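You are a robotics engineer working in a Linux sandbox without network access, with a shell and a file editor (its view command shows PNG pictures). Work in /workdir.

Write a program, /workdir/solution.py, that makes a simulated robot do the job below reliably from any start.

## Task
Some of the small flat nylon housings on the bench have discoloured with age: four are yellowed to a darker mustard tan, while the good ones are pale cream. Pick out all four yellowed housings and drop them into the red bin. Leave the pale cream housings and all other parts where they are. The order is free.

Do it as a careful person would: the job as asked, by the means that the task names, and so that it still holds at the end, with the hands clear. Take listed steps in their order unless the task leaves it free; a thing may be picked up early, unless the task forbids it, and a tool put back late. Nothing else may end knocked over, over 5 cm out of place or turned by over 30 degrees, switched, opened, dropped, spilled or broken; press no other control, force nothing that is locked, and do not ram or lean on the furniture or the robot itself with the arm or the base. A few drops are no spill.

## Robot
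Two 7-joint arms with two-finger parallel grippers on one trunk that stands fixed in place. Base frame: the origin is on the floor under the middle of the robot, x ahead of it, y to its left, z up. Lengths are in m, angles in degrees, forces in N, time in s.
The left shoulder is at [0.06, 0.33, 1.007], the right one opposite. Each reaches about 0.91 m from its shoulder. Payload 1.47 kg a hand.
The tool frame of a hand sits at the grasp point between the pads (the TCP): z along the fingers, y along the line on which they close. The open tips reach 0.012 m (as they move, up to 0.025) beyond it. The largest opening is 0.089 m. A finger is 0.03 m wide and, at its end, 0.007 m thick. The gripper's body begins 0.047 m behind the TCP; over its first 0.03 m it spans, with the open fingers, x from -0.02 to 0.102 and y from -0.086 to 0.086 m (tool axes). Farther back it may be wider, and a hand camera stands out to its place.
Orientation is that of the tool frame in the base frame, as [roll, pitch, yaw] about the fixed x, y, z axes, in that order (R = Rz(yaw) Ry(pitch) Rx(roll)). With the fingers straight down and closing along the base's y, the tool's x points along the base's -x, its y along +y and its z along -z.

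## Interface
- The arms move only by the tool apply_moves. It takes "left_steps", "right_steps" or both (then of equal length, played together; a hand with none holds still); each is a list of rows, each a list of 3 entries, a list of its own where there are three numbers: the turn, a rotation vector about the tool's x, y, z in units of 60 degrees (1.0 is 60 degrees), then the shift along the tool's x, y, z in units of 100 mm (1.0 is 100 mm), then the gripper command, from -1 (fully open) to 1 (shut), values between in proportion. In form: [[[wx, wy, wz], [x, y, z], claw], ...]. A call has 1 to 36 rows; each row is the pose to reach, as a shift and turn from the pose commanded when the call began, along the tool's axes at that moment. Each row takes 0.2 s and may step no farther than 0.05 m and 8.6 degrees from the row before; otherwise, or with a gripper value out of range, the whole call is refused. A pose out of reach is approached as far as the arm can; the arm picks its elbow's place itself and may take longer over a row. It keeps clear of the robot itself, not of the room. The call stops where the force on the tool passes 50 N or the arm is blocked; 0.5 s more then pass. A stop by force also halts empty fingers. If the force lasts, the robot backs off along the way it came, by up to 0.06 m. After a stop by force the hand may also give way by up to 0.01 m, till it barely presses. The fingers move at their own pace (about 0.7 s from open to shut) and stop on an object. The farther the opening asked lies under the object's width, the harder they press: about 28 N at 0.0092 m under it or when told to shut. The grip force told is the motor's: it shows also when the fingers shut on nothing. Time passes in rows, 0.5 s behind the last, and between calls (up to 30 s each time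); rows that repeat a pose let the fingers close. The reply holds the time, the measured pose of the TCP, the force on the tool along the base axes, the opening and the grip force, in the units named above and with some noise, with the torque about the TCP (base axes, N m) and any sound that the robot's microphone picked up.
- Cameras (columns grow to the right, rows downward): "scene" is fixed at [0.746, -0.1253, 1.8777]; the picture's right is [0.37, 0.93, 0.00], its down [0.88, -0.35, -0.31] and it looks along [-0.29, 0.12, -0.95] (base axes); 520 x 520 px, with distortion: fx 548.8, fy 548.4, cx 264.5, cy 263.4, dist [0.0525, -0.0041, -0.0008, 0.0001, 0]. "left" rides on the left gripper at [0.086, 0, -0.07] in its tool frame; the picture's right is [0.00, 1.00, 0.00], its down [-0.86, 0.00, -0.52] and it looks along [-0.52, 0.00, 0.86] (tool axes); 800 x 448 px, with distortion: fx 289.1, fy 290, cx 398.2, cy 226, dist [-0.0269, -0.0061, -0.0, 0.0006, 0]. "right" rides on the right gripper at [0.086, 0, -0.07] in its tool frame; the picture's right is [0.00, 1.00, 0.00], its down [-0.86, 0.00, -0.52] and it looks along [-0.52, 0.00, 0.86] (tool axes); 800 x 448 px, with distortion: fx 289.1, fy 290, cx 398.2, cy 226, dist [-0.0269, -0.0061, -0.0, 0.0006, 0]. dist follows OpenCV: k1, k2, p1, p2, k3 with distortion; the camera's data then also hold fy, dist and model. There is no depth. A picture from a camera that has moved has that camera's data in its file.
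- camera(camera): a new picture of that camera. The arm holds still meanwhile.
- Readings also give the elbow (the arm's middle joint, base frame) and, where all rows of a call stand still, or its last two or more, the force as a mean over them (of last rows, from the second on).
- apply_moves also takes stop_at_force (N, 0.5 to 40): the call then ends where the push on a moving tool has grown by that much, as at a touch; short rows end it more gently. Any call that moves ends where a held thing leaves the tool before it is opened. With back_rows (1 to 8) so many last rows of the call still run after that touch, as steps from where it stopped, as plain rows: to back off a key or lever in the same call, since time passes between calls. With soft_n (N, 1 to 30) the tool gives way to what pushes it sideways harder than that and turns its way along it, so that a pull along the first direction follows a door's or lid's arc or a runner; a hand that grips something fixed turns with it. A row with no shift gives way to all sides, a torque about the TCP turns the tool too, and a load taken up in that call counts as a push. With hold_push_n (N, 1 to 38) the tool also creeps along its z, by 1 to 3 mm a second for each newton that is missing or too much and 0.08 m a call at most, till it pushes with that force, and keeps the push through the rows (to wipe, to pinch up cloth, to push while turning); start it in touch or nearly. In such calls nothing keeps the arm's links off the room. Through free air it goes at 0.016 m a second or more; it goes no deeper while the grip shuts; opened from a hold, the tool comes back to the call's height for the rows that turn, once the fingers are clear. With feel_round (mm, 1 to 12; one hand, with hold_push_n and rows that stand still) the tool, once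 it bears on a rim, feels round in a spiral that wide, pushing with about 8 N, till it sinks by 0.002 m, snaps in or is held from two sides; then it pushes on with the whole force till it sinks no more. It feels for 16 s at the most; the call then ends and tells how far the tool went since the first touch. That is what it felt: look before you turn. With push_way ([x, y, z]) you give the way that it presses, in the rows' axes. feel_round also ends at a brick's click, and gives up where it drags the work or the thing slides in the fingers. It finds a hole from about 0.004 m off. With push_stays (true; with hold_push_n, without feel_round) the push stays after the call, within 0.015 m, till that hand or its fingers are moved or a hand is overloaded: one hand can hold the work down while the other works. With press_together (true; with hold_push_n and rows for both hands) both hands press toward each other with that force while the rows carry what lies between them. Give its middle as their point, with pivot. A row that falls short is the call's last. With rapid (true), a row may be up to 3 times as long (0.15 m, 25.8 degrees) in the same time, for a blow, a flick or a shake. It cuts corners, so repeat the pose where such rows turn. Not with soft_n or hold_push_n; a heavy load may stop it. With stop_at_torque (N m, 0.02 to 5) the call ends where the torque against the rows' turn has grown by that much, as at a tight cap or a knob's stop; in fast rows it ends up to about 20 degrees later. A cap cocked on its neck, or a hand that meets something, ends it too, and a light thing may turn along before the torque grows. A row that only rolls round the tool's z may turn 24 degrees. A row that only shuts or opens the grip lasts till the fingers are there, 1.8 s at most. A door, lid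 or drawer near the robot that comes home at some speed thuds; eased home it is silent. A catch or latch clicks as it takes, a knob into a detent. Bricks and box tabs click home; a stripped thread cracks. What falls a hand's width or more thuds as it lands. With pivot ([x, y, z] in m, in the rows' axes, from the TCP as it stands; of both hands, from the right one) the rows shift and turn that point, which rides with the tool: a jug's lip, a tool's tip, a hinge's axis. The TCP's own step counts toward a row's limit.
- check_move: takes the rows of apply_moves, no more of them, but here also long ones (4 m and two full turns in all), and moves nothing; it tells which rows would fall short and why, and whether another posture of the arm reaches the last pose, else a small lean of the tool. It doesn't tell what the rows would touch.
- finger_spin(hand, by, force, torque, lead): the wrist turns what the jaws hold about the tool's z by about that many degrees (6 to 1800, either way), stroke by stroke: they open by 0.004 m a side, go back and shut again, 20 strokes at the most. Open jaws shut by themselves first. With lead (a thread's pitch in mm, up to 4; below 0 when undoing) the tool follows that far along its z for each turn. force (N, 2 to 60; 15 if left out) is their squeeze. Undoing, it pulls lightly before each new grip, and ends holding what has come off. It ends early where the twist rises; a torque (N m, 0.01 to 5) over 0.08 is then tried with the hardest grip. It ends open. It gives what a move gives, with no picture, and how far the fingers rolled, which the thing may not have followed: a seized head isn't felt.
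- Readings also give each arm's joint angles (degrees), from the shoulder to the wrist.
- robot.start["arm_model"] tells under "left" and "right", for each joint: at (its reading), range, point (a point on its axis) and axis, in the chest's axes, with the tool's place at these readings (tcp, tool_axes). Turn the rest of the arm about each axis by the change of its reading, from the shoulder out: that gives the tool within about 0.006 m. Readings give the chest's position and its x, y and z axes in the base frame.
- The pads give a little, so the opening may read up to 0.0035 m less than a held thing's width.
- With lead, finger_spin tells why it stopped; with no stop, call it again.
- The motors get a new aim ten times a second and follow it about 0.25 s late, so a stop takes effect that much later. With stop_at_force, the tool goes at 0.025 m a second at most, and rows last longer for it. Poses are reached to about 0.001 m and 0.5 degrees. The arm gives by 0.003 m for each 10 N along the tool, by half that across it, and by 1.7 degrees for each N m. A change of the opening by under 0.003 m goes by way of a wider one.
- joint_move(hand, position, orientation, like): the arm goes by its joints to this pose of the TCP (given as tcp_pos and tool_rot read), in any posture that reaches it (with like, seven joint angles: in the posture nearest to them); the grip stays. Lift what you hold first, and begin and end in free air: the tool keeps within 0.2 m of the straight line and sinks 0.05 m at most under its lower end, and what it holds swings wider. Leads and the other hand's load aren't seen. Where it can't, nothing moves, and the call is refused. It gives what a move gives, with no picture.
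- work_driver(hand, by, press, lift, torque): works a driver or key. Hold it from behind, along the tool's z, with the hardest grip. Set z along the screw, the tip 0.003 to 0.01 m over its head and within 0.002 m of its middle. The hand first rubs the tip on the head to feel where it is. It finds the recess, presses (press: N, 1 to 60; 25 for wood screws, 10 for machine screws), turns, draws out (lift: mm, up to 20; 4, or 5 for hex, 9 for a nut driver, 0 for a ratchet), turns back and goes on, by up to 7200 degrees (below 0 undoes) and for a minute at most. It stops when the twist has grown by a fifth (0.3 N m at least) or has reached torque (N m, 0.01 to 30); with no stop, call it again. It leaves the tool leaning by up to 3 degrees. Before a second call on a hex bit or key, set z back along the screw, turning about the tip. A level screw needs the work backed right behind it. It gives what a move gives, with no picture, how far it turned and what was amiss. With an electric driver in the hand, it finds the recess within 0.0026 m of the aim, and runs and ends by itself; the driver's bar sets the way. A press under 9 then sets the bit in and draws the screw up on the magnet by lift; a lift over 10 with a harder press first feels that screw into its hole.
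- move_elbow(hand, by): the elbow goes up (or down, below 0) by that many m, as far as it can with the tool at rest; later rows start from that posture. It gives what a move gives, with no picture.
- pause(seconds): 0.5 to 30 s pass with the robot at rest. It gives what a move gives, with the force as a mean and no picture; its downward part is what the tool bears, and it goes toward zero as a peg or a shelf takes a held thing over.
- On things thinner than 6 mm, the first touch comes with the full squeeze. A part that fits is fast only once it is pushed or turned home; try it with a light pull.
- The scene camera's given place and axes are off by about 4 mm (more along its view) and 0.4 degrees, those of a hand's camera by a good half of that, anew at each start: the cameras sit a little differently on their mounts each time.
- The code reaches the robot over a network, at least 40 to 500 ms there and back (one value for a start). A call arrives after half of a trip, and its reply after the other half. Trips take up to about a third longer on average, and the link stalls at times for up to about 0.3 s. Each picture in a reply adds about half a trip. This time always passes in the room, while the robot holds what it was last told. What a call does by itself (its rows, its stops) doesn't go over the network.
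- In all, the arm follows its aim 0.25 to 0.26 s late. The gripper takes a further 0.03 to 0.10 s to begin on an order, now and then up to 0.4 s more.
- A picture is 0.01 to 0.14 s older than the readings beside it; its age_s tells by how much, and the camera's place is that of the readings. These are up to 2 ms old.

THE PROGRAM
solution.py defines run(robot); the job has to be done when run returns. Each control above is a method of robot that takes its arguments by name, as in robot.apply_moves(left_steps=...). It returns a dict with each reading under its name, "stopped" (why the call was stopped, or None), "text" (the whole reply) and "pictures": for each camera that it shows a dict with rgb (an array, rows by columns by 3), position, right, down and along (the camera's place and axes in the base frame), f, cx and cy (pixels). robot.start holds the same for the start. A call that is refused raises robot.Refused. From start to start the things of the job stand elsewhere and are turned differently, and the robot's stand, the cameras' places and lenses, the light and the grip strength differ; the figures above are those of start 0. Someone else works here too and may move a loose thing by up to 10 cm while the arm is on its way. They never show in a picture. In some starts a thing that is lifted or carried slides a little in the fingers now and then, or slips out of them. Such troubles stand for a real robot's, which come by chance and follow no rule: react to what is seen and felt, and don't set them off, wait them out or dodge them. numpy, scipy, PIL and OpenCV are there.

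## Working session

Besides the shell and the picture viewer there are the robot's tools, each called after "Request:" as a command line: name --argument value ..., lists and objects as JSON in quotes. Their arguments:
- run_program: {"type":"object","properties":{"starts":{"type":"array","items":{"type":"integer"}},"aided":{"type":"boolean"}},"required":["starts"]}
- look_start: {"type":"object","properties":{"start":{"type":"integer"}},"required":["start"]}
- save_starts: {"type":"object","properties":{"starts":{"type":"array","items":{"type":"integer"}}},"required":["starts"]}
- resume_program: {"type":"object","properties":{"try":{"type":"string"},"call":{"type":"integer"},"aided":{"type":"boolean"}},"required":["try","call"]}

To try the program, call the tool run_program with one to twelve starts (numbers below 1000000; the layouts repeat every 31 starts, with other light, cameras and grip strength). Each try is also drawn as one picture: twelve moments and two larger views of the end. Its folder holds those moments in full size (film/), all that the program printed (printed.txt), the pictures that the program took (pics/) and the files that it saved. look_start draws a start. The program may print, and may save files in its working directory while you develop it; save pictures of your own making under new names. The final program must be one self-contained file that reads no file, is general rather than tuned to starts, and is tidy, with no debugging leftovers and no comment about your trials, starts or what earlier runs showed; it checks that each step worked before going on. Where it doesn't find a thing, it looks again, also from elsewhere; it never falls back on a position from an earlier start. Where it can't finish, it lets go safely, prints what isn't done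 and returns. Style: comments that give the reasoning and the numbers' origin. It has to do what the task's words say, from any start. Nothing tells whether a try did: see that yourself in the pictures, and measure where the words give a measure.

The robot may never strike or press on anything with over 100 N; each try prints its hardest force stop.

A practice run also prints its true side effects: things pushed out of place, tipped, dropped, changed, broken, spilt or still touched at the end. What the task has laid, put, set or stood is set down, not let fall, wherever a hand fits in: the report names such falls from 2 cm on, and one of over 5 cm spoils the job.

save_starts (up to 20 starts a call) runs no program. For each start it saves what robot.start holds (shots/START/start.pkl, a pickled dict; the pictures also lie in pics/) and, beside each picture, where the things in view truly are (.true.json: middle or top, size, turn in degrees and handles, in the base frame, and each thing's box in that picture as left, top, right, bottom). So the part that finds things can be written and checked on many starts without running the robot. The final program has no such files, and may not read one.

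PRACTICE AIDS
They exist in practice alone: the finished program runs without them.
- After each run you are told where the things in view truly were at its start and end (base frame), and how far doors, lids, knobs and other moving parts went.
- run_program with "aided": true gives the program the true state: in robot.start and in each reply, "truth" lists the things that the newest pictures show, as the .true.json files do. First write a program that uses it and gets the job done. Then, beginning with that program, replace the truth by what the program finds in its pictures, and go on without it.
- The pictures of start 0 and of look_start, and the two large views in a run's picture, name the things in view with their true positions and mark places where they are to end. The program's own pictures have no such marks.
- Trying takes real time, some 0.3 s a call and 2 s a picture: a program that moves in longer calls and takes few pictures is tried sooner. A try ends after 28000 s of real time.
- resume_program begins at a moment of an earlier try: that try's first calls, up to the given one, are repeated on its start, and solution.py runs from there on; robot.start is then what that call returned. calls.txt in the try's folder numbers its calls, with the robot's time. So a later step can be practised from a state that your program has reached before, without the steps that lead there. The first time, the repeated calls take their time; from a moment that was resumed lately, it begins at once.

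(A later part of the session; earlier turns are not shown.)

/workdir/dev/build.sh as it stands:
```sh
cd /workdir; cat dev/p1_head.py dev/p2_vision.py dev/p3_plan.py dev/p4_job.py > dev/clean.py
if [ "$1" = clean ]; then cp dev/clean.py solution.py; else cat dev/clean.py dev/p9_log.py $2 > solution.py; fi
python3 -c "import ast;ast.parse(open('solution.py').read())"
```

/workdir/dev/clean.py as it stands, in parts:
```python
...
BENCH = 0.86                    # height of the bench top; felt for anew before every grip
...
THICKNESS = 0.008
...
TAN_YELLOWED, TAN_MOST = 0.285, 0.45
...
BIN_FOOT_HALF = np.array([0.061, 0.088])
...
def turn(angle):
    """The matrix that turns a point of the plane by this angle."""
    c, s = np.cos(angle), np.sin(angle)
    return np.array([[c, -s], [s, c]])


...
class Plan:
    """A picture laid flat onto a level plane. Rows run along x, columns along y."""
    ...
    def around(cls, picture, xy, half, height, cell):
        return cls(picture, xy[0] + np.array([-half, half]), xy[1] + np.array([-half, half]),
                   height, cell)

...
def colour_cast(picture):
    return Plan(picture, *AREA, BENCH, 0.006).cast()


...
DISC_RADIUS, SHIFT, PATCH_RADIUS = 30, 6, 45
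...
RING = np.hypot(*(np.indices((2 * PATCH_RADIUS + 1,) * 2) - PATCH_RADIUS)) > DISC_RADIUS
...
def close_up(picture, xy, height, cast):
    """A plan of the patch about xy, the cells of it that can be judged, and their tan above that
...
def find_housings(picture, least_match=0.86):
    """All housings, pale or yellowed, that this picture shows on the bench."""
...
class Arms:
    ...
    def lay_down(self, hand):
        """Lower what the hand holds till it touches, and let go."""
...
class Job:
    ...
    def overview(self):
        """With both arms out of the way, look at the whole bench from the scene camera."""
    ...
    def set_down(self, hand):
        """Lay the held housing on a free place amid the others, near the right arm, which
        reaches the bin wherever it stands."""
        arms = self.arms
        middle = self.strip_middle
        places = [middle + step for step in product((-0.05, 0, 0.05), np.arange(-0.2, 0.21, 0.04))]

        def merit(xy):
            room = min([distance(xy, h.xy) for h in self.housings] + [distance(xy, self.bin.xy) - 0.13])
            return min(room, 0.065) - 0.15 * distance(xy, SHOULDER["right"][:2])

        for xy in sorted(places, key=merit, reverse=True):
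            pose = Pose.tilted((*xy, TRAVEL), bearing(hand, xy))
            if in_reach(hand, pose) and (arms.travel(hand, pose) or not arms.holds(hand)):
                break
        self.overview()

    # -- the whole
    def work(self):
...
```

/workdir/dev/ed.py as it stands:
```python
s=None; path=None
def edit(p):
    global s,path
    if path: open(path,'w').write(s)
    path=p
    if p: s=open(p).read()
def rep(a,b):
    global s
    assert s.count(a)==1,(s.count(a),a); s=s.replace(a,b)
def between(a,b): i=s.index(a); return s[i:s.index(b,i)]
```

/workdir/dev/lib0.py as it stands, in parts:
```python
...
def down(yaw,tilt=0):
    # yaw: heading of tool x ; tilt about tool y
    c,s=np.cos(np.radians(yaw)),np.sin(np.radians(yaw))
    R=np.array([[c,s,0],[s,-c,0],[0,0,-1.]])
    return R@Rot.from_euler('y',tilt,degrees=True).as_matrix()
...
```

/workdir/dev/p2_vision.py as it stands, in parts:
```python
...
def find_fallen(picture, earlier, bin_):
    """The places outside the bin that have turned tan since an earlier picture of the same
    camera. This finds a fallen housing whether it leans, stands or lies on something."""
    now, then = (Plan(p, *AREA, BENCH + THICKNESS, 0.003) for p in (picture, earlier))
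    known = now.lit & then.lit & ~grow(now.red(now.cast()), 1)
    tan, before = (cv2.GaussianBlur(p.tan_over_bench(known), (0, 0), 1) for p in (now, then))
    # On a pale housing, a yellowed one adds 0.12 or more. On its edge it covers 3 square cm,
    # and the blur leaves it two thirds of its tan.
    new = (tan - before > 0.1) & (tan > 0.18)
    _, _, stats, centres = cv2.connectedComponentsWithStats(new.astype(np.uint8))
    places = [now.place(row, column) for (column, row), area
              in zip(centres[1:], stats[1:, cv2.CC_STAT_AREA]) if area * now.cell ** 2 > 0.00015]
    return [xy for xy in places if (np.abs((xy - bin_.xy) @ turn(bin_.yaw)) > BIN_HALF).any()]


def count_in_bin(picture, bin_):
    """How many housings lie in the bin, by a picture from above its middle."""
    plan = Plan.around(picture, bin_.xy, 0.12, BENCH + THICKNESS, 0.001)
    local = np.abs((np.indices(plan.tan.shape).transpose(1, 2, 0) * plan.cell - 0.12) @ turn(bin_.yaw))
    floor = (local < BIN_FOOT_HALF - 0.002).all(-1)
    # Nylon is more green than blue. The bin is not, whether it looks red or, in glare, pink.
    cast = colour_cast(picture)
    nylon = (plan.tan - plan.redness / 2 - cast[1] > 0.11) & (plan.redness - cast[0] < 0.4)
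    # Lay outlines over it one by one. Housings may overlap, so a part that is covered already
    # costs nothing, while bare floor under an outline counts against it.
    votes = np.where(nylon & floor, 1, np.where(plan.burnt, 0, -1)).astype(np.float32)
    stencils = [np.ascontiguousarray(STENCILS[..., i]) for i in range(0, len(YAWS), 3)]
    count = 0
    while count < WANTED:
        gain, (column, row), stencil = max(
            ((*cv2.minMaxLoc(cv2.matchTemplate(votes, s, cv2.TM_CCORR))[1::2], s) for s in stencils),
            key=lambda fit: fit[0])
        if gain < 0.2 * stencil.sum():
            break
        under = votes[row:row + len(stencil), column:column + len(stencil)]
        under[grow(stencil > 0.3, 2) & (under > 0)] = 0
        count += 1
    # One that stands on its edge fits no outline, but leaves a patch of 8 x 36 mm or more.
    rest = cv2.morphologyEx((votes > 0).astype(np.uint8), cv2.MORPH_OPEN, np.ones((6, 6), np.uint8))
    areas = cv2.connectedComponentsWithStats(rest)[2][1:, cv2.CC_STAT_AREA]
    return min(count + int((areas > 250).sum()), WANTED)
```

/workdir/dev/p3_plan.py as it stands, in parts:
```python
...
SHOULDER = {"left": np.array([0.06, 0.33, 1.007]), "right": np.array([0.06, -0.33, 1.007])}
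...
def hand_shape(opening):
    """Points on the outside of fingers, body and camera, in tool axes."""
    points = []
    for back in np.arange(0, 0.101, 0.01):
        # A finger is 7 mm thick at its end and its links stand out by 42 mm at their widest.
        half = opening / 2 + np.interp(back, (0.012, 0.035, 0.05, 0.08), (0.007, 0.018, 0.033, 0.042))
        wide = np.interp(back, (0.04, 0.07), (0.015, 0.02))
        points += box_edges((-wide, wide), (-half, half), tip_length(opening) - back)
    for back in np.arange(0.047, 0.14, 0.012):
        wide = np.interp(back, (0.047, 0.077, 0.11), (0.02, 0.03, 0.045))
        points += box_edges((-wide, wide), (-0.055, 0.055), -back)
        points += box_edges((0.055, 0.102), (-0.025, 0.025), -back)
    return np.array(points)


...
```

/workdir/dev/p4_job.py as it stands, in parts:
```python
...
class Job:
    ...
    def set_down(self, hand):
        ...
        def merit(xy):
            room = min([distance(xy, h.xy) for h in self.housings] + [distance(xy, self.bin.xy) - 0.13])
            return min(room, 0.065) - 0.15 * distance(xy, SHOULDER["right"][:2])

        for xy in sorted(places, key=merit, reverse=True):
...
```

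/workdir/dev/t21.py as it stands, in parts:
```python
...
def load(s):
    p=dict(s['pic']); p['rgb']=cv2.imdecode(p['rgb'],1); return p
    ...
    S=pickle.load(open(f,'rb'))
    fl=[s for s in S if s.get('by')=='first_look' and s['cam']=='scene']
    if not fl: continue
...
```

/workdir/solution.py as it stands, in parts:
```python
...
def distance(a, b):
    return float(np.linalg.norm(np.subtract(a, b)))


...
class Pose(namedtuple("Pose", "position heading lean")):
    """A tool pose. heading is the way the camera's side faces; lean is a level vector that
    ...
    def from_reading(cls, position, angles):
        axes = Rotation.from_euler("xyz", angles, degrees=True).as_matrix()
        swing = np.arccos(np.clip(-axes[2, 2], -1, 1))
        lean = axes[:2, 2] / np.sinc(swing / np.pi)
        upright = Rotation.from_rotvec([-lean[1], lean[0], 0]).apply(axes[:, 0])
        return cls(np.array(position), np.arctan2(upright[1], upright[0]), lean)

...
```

```bash
cd /workdir && sed -i "s/    fl=\[s for s in S if/    if not S or not isinstance(S[0],dict): continue\n    fl=[s for s in S if/" dev/t21.py && python3 dev/t21.py
```

```text
009_start15 31 [([0.629, 0.029], 765), ([0.644, -0.216], 1098)] | [([0.629, 0.029], 990), ([0.645, -0.216], 1251)] T [[0.65, -0.202, 0.864], [0.632, 0.043, 0.864]]
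009_start16 36 [([0.632, -0.214], 1116)] | [([0.632, -0.214], 1251)] T [[0.627, -0.214, 0.864]]
010_start18 35 [([0.616, 0.09], 1026)] | [([0.616, 0.09], 1179)] T [[0.625, 0.089, 0.864]]
010_start18 42 [([0.619, 0.089], 1035)] | [([0.619, 0.089], 1170)] T [[0.628, 0.088, 0.864]]
010_start18 55 [([0.614, 0.09], 1017)] | [([0.614, 0.09], 1179)] T [[0.623, 0.089, 0.864]]
010_start18 62 [([0.62, 0.091], 1026)] | [([0.619, 0.091], 1152)] T [[0.629, 0.09, 0.864]]
010_start18 69 [([0.62, 0.088], 1017)] | [([0.62, 0.088], 1188)] T [[0.629, 0.088, 0.864]]
010_start18 76 [([0.611, 0.088], 1017)] | [([0.611, 0.088], 1188)] T [[0.62, 0.087, 0.864]]
010_start18 83 [([0.619, 0.089], 1026)] | [([0.62, 0.088], 1161)] T [[0.629, 0.088, 0.864]]
010_start18 90 [([0.62, 0.089], 1026)] | [([0.62, 0.089], 1179)] T [[0.629, 0.089, 0.864]]
010_start18 97 [([0.613, 0.092], 1017)] | [([0.614, 0.092], 1152)] T [[0.623, 0.092, 0.864]]
010_start18 104 [([0.615, 0.089], 1008)] | [([0.614, 0.089], 1161)] T [[0.624, 0.088, 0.864]]
010_start18 111 [([0.619, 0.089], 1026)] | [([0.619, 0.09], 1179)] T [[0.628, 0.089, 0.864]]
010_start18 118 [([0.619, 0.09], 1053)] | [([0.619, 0.09], 1170)] T [[0.628, 0.089, 0.864]]
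010_start20 33 [([0.664, -0.034], 1053)] | [([0.663, -0.034], 1188)] T [[0.663, -0.029, 0.864]]
013_start18 25 [([0.498, 0.129], 477)] | [([0.499, 0.129], 558)] T [[0.511, 0.128, 0.879]]
013_start18 34 [([0.527, 0.067], 324)] | [([0.528, 0.066], 504)] T []
013_start18 40 [([0.528, 0.068], 306)] | [([0.529, 0.066], 495)] T []
013_start19 25 [([0.613, 0.37], 261)] | [([0.613, 0.37], 468)] T [[0.614, 0.364, 0.879]]
013_start22 25 [([0.363, 0.234], 252)] | [([0.362, 0.234], 342)] T [[0.136, 0.23, 0.004]]
013_start22 31 [([0.363, 0.234], 234)] | [([0.362, 0.234], 342)] T [[0.136, 0.23, 0.004]]
014_start23 38 [] | [] T [[0.696, 0.19, 0.864]]
016_start14 25 [([0.5, 0.026], 981), ([0.564, 0.042], 1107)] | [([0.499, 0.027], 1134), ([0.565, 0.043], 1215)] T [[0.503, 0.03, 0.869], [0.567, 0.045, 0.869]]
016_start24 50 [([0.598, -0.022], 72)] | [([0.598, -0.024], 108)] T []
017_start28 25 [([0.503, -0.007], 225)] | [([0.503, -0.006], 351)] T [[0.505, -0.01, 0.879]]
017_start28 31 [([0.503, -0.007], 225)] | [([0.503, -0.007], 360)] T [[0.505, -0.01, 0.879]]
017_start28 37 [([0.503, -0.007], 234)] | [([0.503, -0.006], 342)] T [[0.505, -0.01, 0.879]]
017_start28 43 [([0.503, -0.007], 225)] | [([0.503, -0.007], 351)] T [[0.505, -0.01, 0.879]]
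```

```bash
cd /workdir && python3 - <<'E'
exec(open('dev/ed.py').read())
edit('dev/p2_vision.py')
rep('''and the blur leaves it two thirds of its tan.
    new = (tan - before > 0.1) & (tan > 0.18)''','''and the blur leaves it half of its tan or more.
    new = (tan - before > 0.1) & (tan > 0.15)''')
rep('''    local = np.abs((np.indices(plan.tan.shape).transpose(1, 2, 0) * plan.cell - 0.12) @ turn(bin_.yaw))
    floor = (local < BIN_FOOT_HALF - 0.002).all(-1)
''','''    from_middle = np.indices(plan.tan.shape).transpose(1, 2, 0) * plan.cell - 0.12
    floor = (np.abs(from_middle @ turn(bin_.yaw)) < BIN_FOOT_HALF - 0.002).all(-1)
''')
edit('dev/p4_job.py')
rep('''        self.overview()

    # -- the whole''','''        self.arms.lay_down(hand) if False else None
        self.overview()

    # -- the whole''')
rep('''        self.arms.lay_down(hand) if False else None
        self.overview()
''','''        # Clearing the hands for this look lays the housing down.
        self.overview()
''')
edit(None)
E
sh dev/build.sh x dev/hook_edge.py; awk 'length>101{print FILENAME": "FNR": "length}' dev/clean.py; python3 dev/t1.py 2>&1 | tail -5
```

```text
dev/clean.py: 466: 102
dev/clean.py: 944: 104
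Traceback (most recent call last):
  File "/workdir/dev/t1.py", line 17, in <module>
    BE.append((*(1000*(f.xy-b['centre'][:2])),(np.degrees(f.yaw)-b['yaw']+180)%360-180,f.match))
                                                                                       ^^^^^^^
AttributeError: 'Bin' object has no attribute 'match'
```

Request:
run_program --starts '[28,29,30]' --aided true

```text
start 28: the program ran to its end; ended at 221 s after 110 calls; force stops 0; side effects: none; picture: runs/018_start28/film.png
truly, at the start (base frame, m): yellowed nylon housing middle [0.682, -0.167, 0.864], turned 118.0 degrees; red scrap bin middle [0.555, -0.251, 0.9], turned -7.0 degrees; yellowed nylon housing middle [0.462, -0.016, 0.864], turned 120.0 degrees; yellowed nylon housing middle [0.568, 0.462, 0.864], turned 57.0 degrees; yellowed nylon housing middle [0.703, 0.132, 0.864], turned -174.0 degrees; pale nylon housing middle [0.534, 0.04, 0.864], turned -90.0 degrees; pale nylon housing middle [0.634, -0.06, 0.864], turned -90.0 degrees
truly, at the end (base frame, m): yellowed nylon housing middle [0.528, -0.275, 0.868], turned 102.0 degrees; red scrap bin middle [0.555, -0.251, 0.9], turned -7.0 degrees; yellowed nylon housing middle [0.581, -0.23, 0.883], turned 16.0 degrees; yellowed nylon housing middle [0.531, -0.225, 0.868], turned 110.0 degrees; yellowed nylon housing middle [0.567, -0.271, 0.868], turned -119.0 degrees; nail brush middle [0.54, -0.43, 0.877], turned -10.0 degrees; parts tray middle [0.58, -0.6, 0.875], turned -90.0 degrees; sponge middle [0.7, -0.42, 0.876]
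truly, parts that move: kitchen scale tare button slides from 0 (shut) to 2 (open) mm: -0 at the start, -0 to -0 on the way, -0 at the end; degreaser spray bottle trigger turns from 0 (shut) to 20 (open) degrees: -0 at the start, -0 to -0 on the way, -0 at the end; tester power switch turns from -25 (shut) to 25 (open) degrees: -25 at the start, -25 to -25 on the way, -25 at the end; tester range dial turns from -80 (shut) to 80 (open) degrees: -80 at the start, -80 to -80 on the way, -80 at the end; coil test key slides from 0 (shut) to 4 (open) mm: -0 at the start, -0 to -0 on the way, -0 at the end
Done: 4 yellowed housings went into the bin, 4 can be told apart there, and none is seen on the bench.

start 29: the program ran to its end; ended at 326 s after 159 calls; force stops 0; side effects: none; picture: runs/018_start29/film.png
truly, at the start (base frame, m): yellowed nylon housing middle [0.516, -0.017, 0.864], turned 11.0 degrees; red scrap bin middle [0.523, -0.227, 0.9], turned -154.0 degrees; yellowed nylon housing middle [0.703, 0.255, 0.864], turned -77.0 degrees; yellowed nylon housing middle [0.586, 0.331, 0.864], turned 159.0 degrees; yellowed nylon housing middle [0.585, 0.207, 0.864], turned -154.0 degrees; pale nylon housing middle [0.534, 0.04, 0.864], turned -90.0 degrees; pale nylon housing middle [0.633, -0.06, 0.864], turned -90.0 degrees
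truly, at the end (base frame, m): yellowed nylon housing middle [0.529, -0.195, 0.868], turned -42.0 degrees; red scrap bin middle [0.523, -0.227, 0.9], turned -154.0 degrees; yellowed nylon housing middle [0.548, -0.233, 0.868], turned -102.0 degrees; yellowed nylon housing middle [0.494, -0.221, 0.868], turned 149.0 degrees; yellowed nylon housing middle [0.515, -0.265, 0.882], turned -98.0 degrees; nail brush middle [0.54, -0.43, 0.877], turned -10.0 degrees; parts tray middle [0.58, -0.6, 0.875], turned -90.0 degrees; kitchen scale tare button middle [0.514, 0.845, 0.879], slid to -0.0 (shut 0.0, open 0.002); sponge middle [0.7, -0.42, 0.876]
truly, parts that move: kitchen scale tare button slides from 0 (shut) to 2 (open) mm: -0 at the start, -0 to -0 on the way, -0 at the end; degreaser spray bottle trigger turns from 0 (shut) to 20 (open) degrees: -0 at the start, -0 to -0 on the way, -0 at the end; tester power switch turns from -25 (shut) to 25 (open) degrees: -25 at the start, -25 to -25 on the way, -25 at the end; tester range dial turns from -80 (shut) to 80 (open) degrees: -80 at the start, -80 to -80 on the way, -80 at the end; coil test key slides from 0 (shut) to 4 (open) mm: -0 at the start, -0 to -0 on the way, -0 at the end; front contact leaf slides from 0 (shut) to 7 (open) mm: -0 at the start, -0 to -0 on the way, -0 at the end
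Done: 4 yellowed housings went into the bin, 4 can be told apart there, and none is seen on the bench.

start 30: the program ran to its end; ended at 252 s after 133 calls; force stops 0; side effects: none; picture: runs/018_start30/film.png
truly, at the start (base frame, m): yellowed nylon housing middle [0.544, -0.096, 0.864], turned 32.0 degrees; red scrap bin middle [0.55, -0.282, 0.9], turned -95.0 degrees; yellowed nylon housing middle [0.572, 0.174, 0.864], turned -148.0 degrees; yellowed nylon housing middle [0.552, 0.241, 0.864], turned 23.0 degrees; yellowed nylon housing middle [0.622, 0.299, 0.864], turned 174.0 degrees; pale nylon housing middle [0.584, -0.01, 0.864], turned -90.0 degrees; pale nylon housing middle [0.684, -0.11, 0.864], turned -90.0 degrees
truly, at the end (base frame, m): yellowed nylon housing middle [0.527, -0.255, 0.868], turned -25.0 degrees; red scrap bin middle [0.55, -0.282, 0.9], turned -95.0 degrees; yellowed nylon housing middle [0.612, -0.283, 0.868], turned -98.0 degrees; yellowed nylon housing middle [0.525, -0.316, 0.868], turned -19.0 degrees; yellowed nylon housing middle [0.563, -0.302, 0.872], turned -59.0 degrees; nail brush middle [0.59, -0.48, 0.877], turned -10.0 degrees; parts tray middle [0.63, -0.65, 0.875], turned -90.0 degrees
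truly, parts that move: kitchen scale tare button slides from 0 (shut) to 2 (open) mm: -0 at the start, -0 to -0 on the way, -0 at the end
Done: 4 yellowed housings went into the bin, 4 can be told apart there, and none is seen on the bench.
```

```bash
cd /workdir && python3 - <<'E'
exec(open('dev/ed.py').read())
edit('dev/p3_plan.py')
rep('''        half = opening / 2 + np.interp(back, (0.012, 0.035, 0.05, 0.08), (0.007, 0.018, 0.033, 0.042))
''','''        thick = np.interp(back, (0.012, 0.035, 0.05, 0.08), (0.007, 0.018, 0.033, 0.042))
        half = opening / 2 + thick
''')
edit('dev/p4_job.py')
rep('''            room = min([distance(xy, h.xy) for h in self.housings] + [distance(xy, self.bin.xy) - 0.13])
            return min(room, 0.065) - 0.15 * distance(xy, SHOULDER["right"][:2])
''','''            # The bin's corners lie 0.115 m from its middle; more room than 65 mm is of no use.
            room = min(0.065, distance(xy, self.bin.xy) - 0.13,
                       *(distance(xy, h.xy) for h in self.housings))
            return room - 0.15 * distance(xy, SHOULDER["right"][:2])
''')
edit(None)
E
sed -i 's/,f.match))/,0))/' dev/t1.py; sh dev/build.sh clean; awk 'length>100{print FILENAME": "FNR": "length}' solution.py; python3 dev/t1.py 2>&1 | tail -12; python3 -m pyflakes solution.py 2>&1 | head; grep -n -i -E "open\(|pickle|truth|debug|trial|start [0-9]|TODO|imwrite" solution.py
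```

```text
solution.py: 371: 101
solution.py: 510: 101
solution.py: 597: 101
solution.py: 637: 101
(15, 'scene', array([ 0.365, -0.094]), 0.99, 0.21)
(17, 'scene', array([ 0.349, -0.029]), 0.99, 0.18)
(22, 'scene', array([ 0.34 , -0.037]), 0.99, 0.18)
(26, 'scene', array([ 0.373, -0.094]), 0.99, 0.22)
(28, 'scene', array([ 0.37 , -0.074]), 0.99, 0.22)
(1, 'scene', array([ 0.364, -0.087]), 0.98, 0.18)
(3, 'scene', array([ 0.336, -0.029]), 0.98, 0.18)
(3, 'scene', array([ 0.36 , -0.074]), 0.98, 0.21)
(5, 'scene', array([ 0.365, -0.078]), 0.98, 0.21)
(6, 'scene', array([ 0.367, -0.072]), 0.98, 0.21)
[(7, 'scene', array([-0.032,  0.364]), 0.99, 0.36), (7, 'scene', array([-0.058,  0.208]), 0.99, 0.35), (7, 'scene', array([0.187, 0.003]), 0.99, 0.37), (4, 'right', array([0.326, 0.423]), 0.9, 0.31), (10, 'scene', array([0.306, 0.26 ]), 0.86, 0.28), (3, 'scene', array([0.3  , 0.262]), 0.85, 0.27), (24, 'scene', array([0.387, 0.003]), 0.81, 0.31), (22, 'scene', array([0.299, 0.25 ]), 0.8, 0.27), (1, 'right', array([-0.138, -0.229]), 0.79, 0.43), (13, 'scene', array([ 0.382, -0.007]), 0.79, 0.28), (19, 'scene', array([ 0.379, -0.003]), 0.79, 0.31), (20, 'right', array([0.334, 0.424]), 0.78, 0.29)]
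[9.276 8.561 1.837 0.   ] 0.0 [-0.036 -1.166  0.058  0.   ] [2.893 2.466 0.782 0.   ]
python3.13: No module named pyflakes
```

```bash
cd /workdir && cat dev/t1.py; grep -n -E "find_housings|plan_grasp" runs/*_start4/log.txt | head -12 | cut -c1-400
```

```text
import sys,time; sys.path.insert(0,'dev')
from geo import truth,pickle
exec(open('dev/p1_head.py').read()+open('dev/p2_vision.py').read())
R=[];FP=[];t0=time.process_time();tb=0;BE=[]
for i in range(31):
    s=pickle.load(open(f'shots/{i}/start.pkl','rb')); H,b=truth(i)
    seen=np.zeros(7); tan=np.zeros(7)
    for c,p in s['pictures'].items():
        for h in find_housings(p,0.6):
            d=[distance(h.xy,t[:2]) for t in H]; k=int(np.argmin(d))
            if d[k]<0.02:
                e=np.degrees(h.yaw)-H[k][2]
                R.append((i,c=='scene',H[k][3],d[k],(e+45)%90-45,abs((e+180)%360-180)<45,h.match,h.tan))
                if h.match>.86: seen[k]+=1; tan[k]=max(tan[k],h.tan)
            else: FP.append((i,c,np.round(h.xy-H[4][:2],3),round(h.match,2),round(h.tan,2)))
    t1=time.process_time(); f=find_bin(list(s['pictures'].values())); tb+=time.process_time()-t1
    BE.append((*(1000*(f.xy-b['centre'][:2])),(np.degrees(f.yaw)-b['yaw']+180)%360-180,0))
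    if seen.min()<1 or tan[:4].min()<.3 or tan[4:].max()>.25: print(i,seen,tan.round(2))
print('time',(time.process_time()-t0-tb)/93,tb/31)
R=np.array(R); np.set_printoptions(suppress=True,precision=3,linewidth=150)
for sc in (1,0):
  for y in (1,0):
    m=(R[:,1]==sc)&(R[:,2]==y); q=[0,5,25,50,95,100]
    print('scene',sc,'yel',y,m.sum(),'match',np.percentile(R[m,6],q),'pos',np.percentile(R[m,3]*1000,[50,95,100]),'yaw',np.percentile(abs(R[m,4]),[50,95,100]),'full',R[m,5].mean().round(2),'tan',np.percentile(R[m,7],[0,50,100]))
FP.sort(key=lambda f:-f[3]); print(len(FP)); 
for f in FP[:14]: print(f)
print([f for f in FP if f[4]>.26][:12])
BE=np.array(BE); print(np.abs(BE).max(0),BE[:,3].min(),BE.mean(0),BE.std(0))
1:find_housings [H(0.545,0.228 308 tan0.28 m0.99) H(0.685,0.084 164 tan0.35 m0.98) H(0.679,0.199 272 tan0.18 m0.98) H(0.563,0.337 196 tan0.28 m0.98) H(0.743,0.097 180 tan0.33 m0.98) H(0.583,0.089 272 tan0.20 m0.97)]
2:find_housings [H(0.560,0.333 196 tan0.34 m0.98) H(0.543,0.226 308 tan0.33 m0.98) H(0.676,-0.012 268 tan0.18 m0.98) H(0.682,0.082 168 tan0.32 m0.98) H(0.739,0.095 176 tan0.34 m0.98) H(0.580,0.089 268 tan0.17 m0.96) H(0.910,0.513 284 tan0.31 m0.90)]
3:find_housings [H(0.565,0.342 196 tan0.34 m0.99) H(0.747,0.101 176 tan0.36 m0.99) H(0.547,0.233 308 tan0.33 m0.99) H(0.683,0.204 268 tan0.18 m0.99) H(0.688,0.088 164 tan0.35 m0.99) H(0.683,-0.006 268 tan0.16 m0.98) H(0.584,0.094 272 tan0.19 m0.96)]
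5:plan_grasp [left P([0.685 0.083 0.883] h-16 t8) 0.060 [left 1]]
10:find_housings [H(0.689,0.085 164 tan0.35 m0.98) H(0.684,0.201 272 tan0.19 m0.98) H(0.748,0.097 176 tan0.30 m0.98) H(0.685,-0.011 268 tan0.18 m0.97) H(0.549,0.226 52 tan0.35 m0.92) H(0.568,0.342 208 tan0.32 m0.88)]
14:plan_grasp [left P([0.69  0.085 0.883] h-16 t8) 0.060 [left 1]]
19:find_housings [H(0.747,0.098 176 tan0.34 m0.97) H(0.682,0.201 272 tan0.19 m0.95) H(0.688,0.085 164 tan0.34 m0.90) H(0.595,0.089 96 tan0.14 m0.89) H(0.685,-0.011 268 tan0.18 m0.88)]
38:find_housings [H(0.749,0.099 180 tan0.34 m0.98) H(0.684,0.200 272 tan0.19 m0.96) H(0.685,-0.009 268 tan0.13 m0.94)]
39:plan_grasp [left P([0.751 0.099 0.884] h0 t16) 0.059 [left 1]]
42:find_housings [H(0.748,0.097 176 tan0.36 m0.99) H(0.565,0.340 200 tan0.33 m0.96) H(0.583,0.089 268 tan0.21 m0.96) H(0.685,0.200 268 tan0.19 m0.95) H(0.691,-0.008 176 tan0.19 m0.86)]
46:plan_grasp [left P([0.75  0.097 0.884] h-4 t16) 0.059 [left 1]]
51:find_housings [H(0.747,0.097 176 tan0.35 m0.97)]
```

```bash
cd /workdir && cat > dev/t22.py <<'E'
import pickle
exec(open('dev/clean.py').read())
s=pickle.load(open('shots/4/start.pkl','rb'))
ims=[]
for c in ('right','left','scene'):
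    p=s['pictures'][c]
    print(c,[ (h.xy.round(3),round(h.tan,2),round(h.match,2)) for h in find_housings(p) if h.xy[0]>.8])
    pl=Plan.around(p,np.array([.91,.513]),.12,BENCH+.008,.0005); ims.append(pl.rgb[::-1,::-1,::-1].clip(0,255).astype(np.uint8))
cv2.imwrite('dev/a.png',np.hstack(ims))
E
python3 dev/t22.py; ls runs | grep start4$; grep -c . runs/*_start4/log.txt; grep -n -E "0\.9[01][0-9],? ?0\.5" runs/*/log.txt | cut -c1-120 | head -20
```

```text
right [(array([0.91 , 0.513]), 0.31, 0.9)]
left []
scene []
007_start4
141
runs/007_start4/log.txt:2:find_housings [H(0.560,0.333 196 tan0.34 m0.98) H(0.543,0.226 308 tan0.33 m0.98) H(0.676,-0.01
```

View /workdir/dev/a.png

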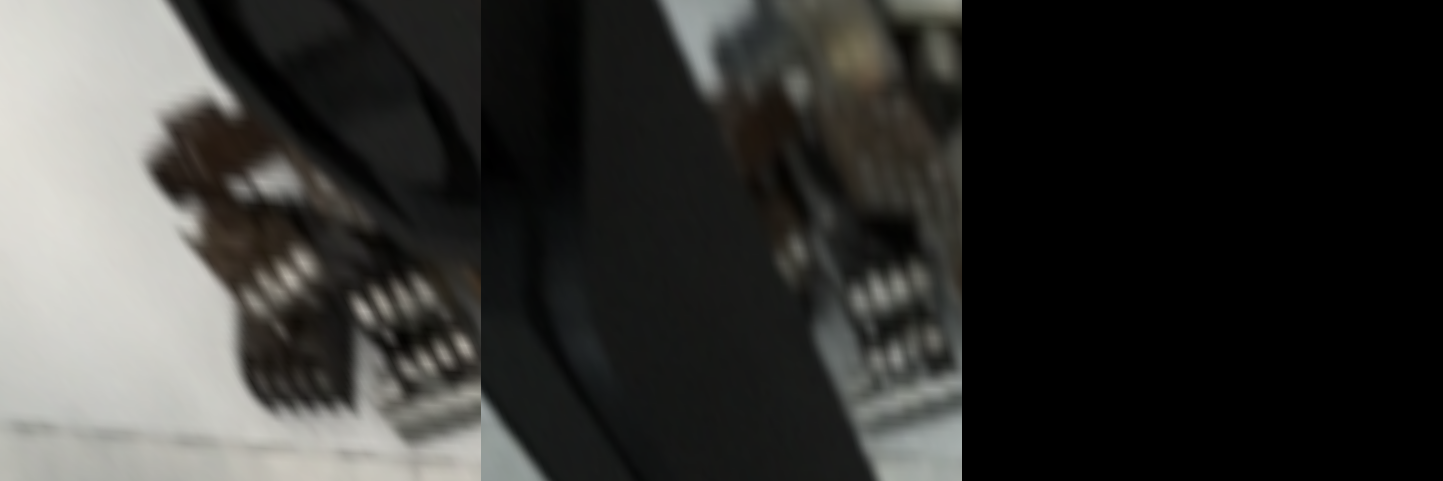

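```bash
cd /workdir && tail -22 runs/007_start4/log.txt | cut -c1-170; cat > dev/t23.py <<'E'
import pickle,glob,sys
from multiprocessing import Pool
exec(open('dev/clean.py').read())
cv2.setNumThreads(1)
def load(s):
    p=dict(s['pic']); p['rgb']=cv2.imdecode(p['rgb'],1); return p
def bright(p,h):
    plan,known,tan=close_up(p,h.xy,BENCH+THICKNESS,colour_cast(p))
    core=np.hypot(*(np.indices(RING.shape)-PATCH_RADIUS))<13
    if not (core&known).any() or not (known&RING).any(): return 0
    return float(np.median(plan.rgb[core&known][:,0])/np.median(plan.rgb[known&RING][:,0]))
def job(f):
    out=[]
    if f.endswith('start.pkl'):
        pics=[(c,p) for c,p in pickle.load(open(f,'rb'))['pictures'].items()]
    else:
        S=pickle.load(open(f,'rb'))
        if not S or not isinstance(S[0],dict): return out
        pics=[(f"{i}{s['cam']}:{s.get('by')}",load(s)) for i,s in enumerate(S) if s.get('by') not in ('bin_stands','deliver')]
    for c,p in pics:
        for h in find_housings(p):
            out.append((f,c,h.xy.round(3),h.tan,h.match,bright(p,h),distance(p['position'],(*h.xy,BENCH))))
    return out
if __name__=='__main__':
    with Pool(8) as P: R=sum(P.map(job,sorted(glob.glob('runs/*/shots.pkl'))+sorted(glob.glob('shots/*/start.pkl'))),[])
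    pickle.dump(R,open('dev/t23.pkl','wb'))
    Y=[r for r in R if r[3]>TAN_YELLOWED]
    print(len(R),len(Y),np.percentile([r[5] for r in Y],[0,.1,.5,1,5,50,95,100]).round(2))
    for r in sorted(Y,key=lambda r:r[5])[:14]: print(r[0],r[1],r[2],np.round(r[3:],2))
    print('far');
    for r in Y:
        if r[2][0]>.8 or r[2][1]<-.36 or r[2][1]>.56: print(r[0],r[1],r[2],np.round(r[3:],2))
E
nproc; timeout 560 python3 dev/t23.py
```

```text
70 t120.6 deliver/travel/arrive/move left 14 P([ 0.59  -0.196  0.991] h-60 t20) w 0.0362 q7 -20.7 ez 1.1775  
71 t121.5 deliver/travel/arrive/move left 1 P([ 0.586 -0.197  0.99 ] h-61 t20) w 0.0362 q7 -21.0 ez 1.182  
72 camera left deliver #21
73 camera scene bin_stands #22
bin_moved False
bin_moved False
plan_drop [P([ 0.586 -0.198  0.978] h-61 t20) 3]
74 t123.8 deliver/travel/arrive/move left 1 P([ 0.586 -0.198  0.989] h-61 t20) w 0.0362 q7 -21.2 ez 1.1834  
75 t125.0 run/work/deliver/move left 3 P([ 0.585 -0.198  0.977] h-60 t20) w 0.0362 q7 -20.8 ez 1.1825  
76 t126.9 run/work/deliver/grip left 5 P([ 0.586 -0.198  0.977] h-60 t20) w 0.0497 q7 -20.9 ez 1.1817  
77 t127.8 run/work/deliver/move left 1 P([ 0.587 -0.197  0.99 ] h-60 t20) w 0.0497 q7 -20.6 ez 1.1792  
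78 t129.8 run/work/deliver/grip left 5 P([ 0.587 -0.197  0.99 ] h-61 t20) w 0.0888 q7 -21.1 ez 1.1785  
79 t131.4 count/travel/arrive/move left 4 P([ 0.556 -0.136  1.009] h-43 t20) w 0.0888 q7 -3.2 ez 1.2464  
80 camera left count #23
find_bin Bin(0.595,-0.169 210)
count_in_bin 4
find_housings [H(0.684,0.200 272 tan0.19 m0.96) H(0.685,-0.009 268 tan0.13 m0.91)]
plan_grasp None
81 t137.2 work/overview/park/move left 18 P([0.336 0.525 1.106] h35 t-0) w 0.0888 q7 22.0 ez 1.2696  
82 camera scene overview #24
find_housings [H(0.679,0.199 272 tan0.19 m0.99) H(0.679,-0.011 268 tan0.16 m0.98) H(0.580,0.089 272 tan0.20 m0.98)]
find_bin Bin(0.590,-0.172 209)
2
3924 1306 [0.54 0.6  0.67 0.7  0.72 0.79 1.14 1.48]
shots/4/start.pkl right [0.91  0.513] [0.31 0.9  0.54 0.93]
runs/009_start15/shots.pkl 23right:inspect [ 0.644 -0.231] [0.29 0.95 0.6  0.22]
runs/010_start18/shots.pkl 5right:inspect [ 0.412 -0.403] [0.4  0.86 0.63 0.47]
runs/006_start27/shots.pkl 5scene:inspect [ 0.535 -0.135] [0.32 0.98 0.65 1.1 ]
runs/006_start6/shots.pkl 6right:inspect [0.502 0.34 ] [0.29 0.96 0.65 0.32]
runs/016_start24/shots.pkl 38right:inspect [ 0.632 -0.035] [0.31 0.96 0.66 0.21]
runs/007_start1/shots.pkl 0right:inspect [0.565 0.22 ] [0.34 0.97 0.67 0.35]
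runs/018_start29/shots.pkl 12left:inspect [0.611 0.198] [0.37 0.87 0.68 0.27]
runs/015_start124/shots.pkl 17right:look_into_bin [ 0.469 -0.049] [0.34 0.97 0.68 0.35]
runs/007_start1/shots.pkl 0right:inspect [0.485 0.1  ] [0.35 0.98 0.69 0.25]
runs/013_start22/shots.pkl 10right:look_into_bin [0.657 0.099] [0.35 0.97 0.69 0.45]
runs/013_start19/shots.pkl 10right:look_into_bin [0.64  0.212] [0.35 0.98 0.69 0.46]
runs/016_start24/shots.pkl 3right:take [0.524 0.207] [0.31 0.9  0.7  0.25]
runs/015_start119/shots.pkl 7right:inspect [0.47  0.152] [0.36 0.97 0.7  0.32]
far
runs/010_start18/shots.pkl 5right:inspect [ 0.412 -0.403] [0.4  0.86 0.63 0.47]
shots/4/start.pkl right [0.91  0.513] [0.31 0.9  0.54 0.93]
```

```bash
cd /workdir && grep -n -E "0\.41[0-9],? ?-0\.40" runs/010_start18/log.txt | cut -c1-260; python3 - <<'E'
import pickle
exec(open('dev/clean.py').read())
S=pickle.load(open('runs/010_start18/shots.pkl','rb')); p=dict(S[5]['pic']); p['rgb']=cv2.imdecode(p['rgb'],1)
pl=Plan.around(p,np.array([.412,-.403]),.12,BENCH+.008,.00055)
a=pl.rgb[::-1,::-1,::-1].clip(0,255).astype(np.uint8); c=np.zeros((448,a.shape[1],3),np.uint8); c[:a.shape[0]]=a
cv2.imwrite('dev/a.png',np.hstack([p['rgb'][...,::-1],c]))
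R=pickle.load(open('dev/t23.pkl','rb'))
for name in ('inspect','scene','look_into','take'):
    Y=[r for r in R if r[3]>TAN_YELLOWED and name in r[1]]
    print(name,len(Y),np.percentile([r[4] for r in Y],[0,1,5,25,50]).round(2))
E
```

```text
30:find_housings [H(0.536,-0.049 308 tan0.36 m0.97) H(0.631,-0.012 268 tan0.17 m0.96) H(0.897,0.008 308 tan0.16 m0.88) H(0.412,-0.403 0 tan0.40 m0.86)]
65:plan_grasp [right P([ 0.412 -0.403  0.882] h90 t0) 0.056 [right 0]]
66:37 t71.2 pick/travel/arrive/move right 8 P([ 0.411 -0.403  0.99 ] h90 t-0) w 0.0889 q7 -96.3 ez 1.2963  
inspect 565 [0.86 0.87 0.9  0.97 0.98]
scene 297 [0.87 0.89 0.98 0.99 0.99]
look_into 22 [0.86 0.86 0.86 0.96 0.97]
take 262 [0.86 0.86 0.88 0.94 0.95]
```

View /workdir/dev/a.png

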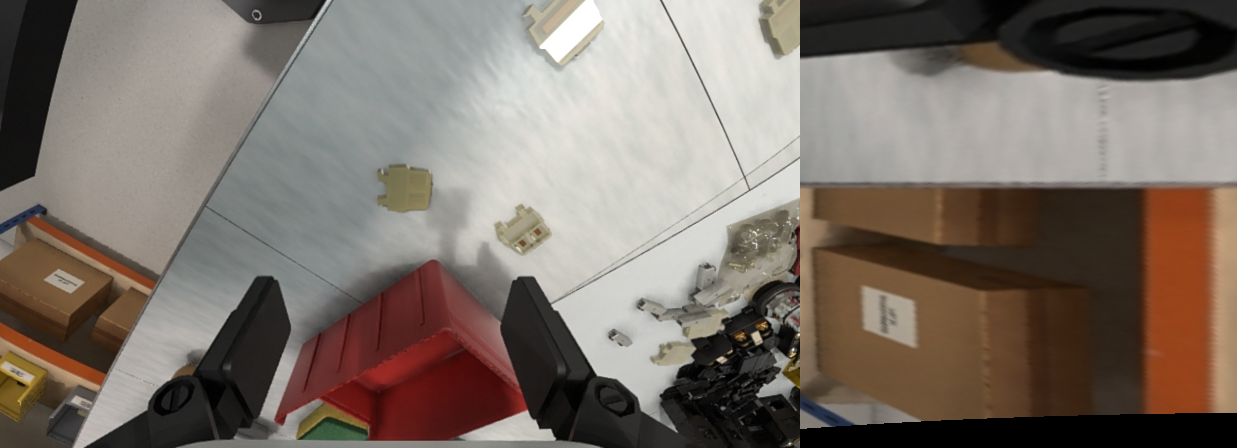

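```bash
cd /workdir && for n in 371 510 597 637; do sed -n "${n},$((n+1))p" solution.py; echo; done
```

```text
            ((*cv2.minMaxLoc(cv2.matchTemplate(votes, s, cv2.TM_CCORR))[1::2], s) for s in stencils),
            key=lambda fit: fit[0])

            SHOULDER, range(4), (0, -12, 12, -24, 24, -36, 36), (0, 8, -8, 16, -16, 24, -24, 32, 40),
            (0, -0.011, 0.011)):

        return Pose.from_reading(self.readings[hand + "_tcp_pos"], self.readings[hand + "_tool_rot"])


                     back @ (pose.position - start.position)) for pose in path[first:first + length]]
            if not self.play(hand, rows, **({"stop_at_force": 4} if feeling else {})):
```

```bash
cd /workdir && python3 - <<'E'
exec(open('dev/ed.py').read())
import glob
subs=[('''            ((*cv2.minMaxLoc(cv2.matchTemplate(votes, s, cv2.TM_CCORR))[1::2], s) for s in stencils),
            key=lambda fit: fit[0])''','''            ((*cv2.minMaxLoc(cv2.matchTemplate(votes, s, cv2.TM_CCORR))[1::2], s)
             for s in stencils), key=lambda fit: fit[0])'''),
('''            SHOULDER, range(4), (0, -12, 12, -24, 24, -36, 36), (0, 8, -8, 16, -16, 24, -24, 32, 40),
            (0, -0.011, 0.011)):''','''            SHOULDER, range(4), (0, -12, 12, -24, 24, -36, 36),
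            (0, 8, -8, 16, -16, 24, -24, 32, 40), (0, -0.011, 0.011)):'''),
('''        return Pose.from_reading(self.readings[hand + "_tcp_pos"], self.readings[hand + "_tool_rot"])''',
'''        return Pose.from_reading(self.readings[hand + "_tcp_pos"],
                                 self.readings[hand + "_tool_rot"])'''),
('''                     back @ (pose.position - start.position)) for pose in path[first:first + length]]''',
'''                     back @ (pose.position - start.position))
                    for pose in path[first:first + length]]''')]
for a,b in subs:
    f=[f for f in glob.glob('dev/p[1-4]_*.py') if a in open(f).read()]; assert len(f)==1,(a,f)
    edit(f[0]); rep(a,b); edit(None)
E
sh dev/build.sh clean; awk 'length>100{print FILENAME": "FNR": "length}' solution.py; md5sum solution.py; cp solution.py dev/final_candidate.py; tail -12 solution.py
python3 - <<'E'
import ast,re
src=open('/workdir/solution.py').read(); t=ast.parse(src)
names=[n.name for n in ast.walk(t) if isinstance(n,(ast.FunctionDef,ast.ClassDef))]+[x.id for n in t.body if isinstance(n,ast.Assign) for tg in n.targets for x in ast.walk(tg) if isinstance(x,ast.Name)]
print('unused:',[n for n in names if len(re.findall(r'\b'+n+r'\b',src))<2])
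E
```

```text
6447e6c864bba761cfc82db8e40863b7  solution.py
            print(f"Done: {WANTED} yellowed housings went into the bin, {self.counted} can be told "
                  "apart there, and none is seen on the bench.")


def run(robot):
    job = Job(robot)
    for step in (job.work, job.clear_hands):
        try:
            step()
        except robot.Refused as refusal:
            print(f"The robot refused a call: {refusal}")
    job.report()
unused: []
```

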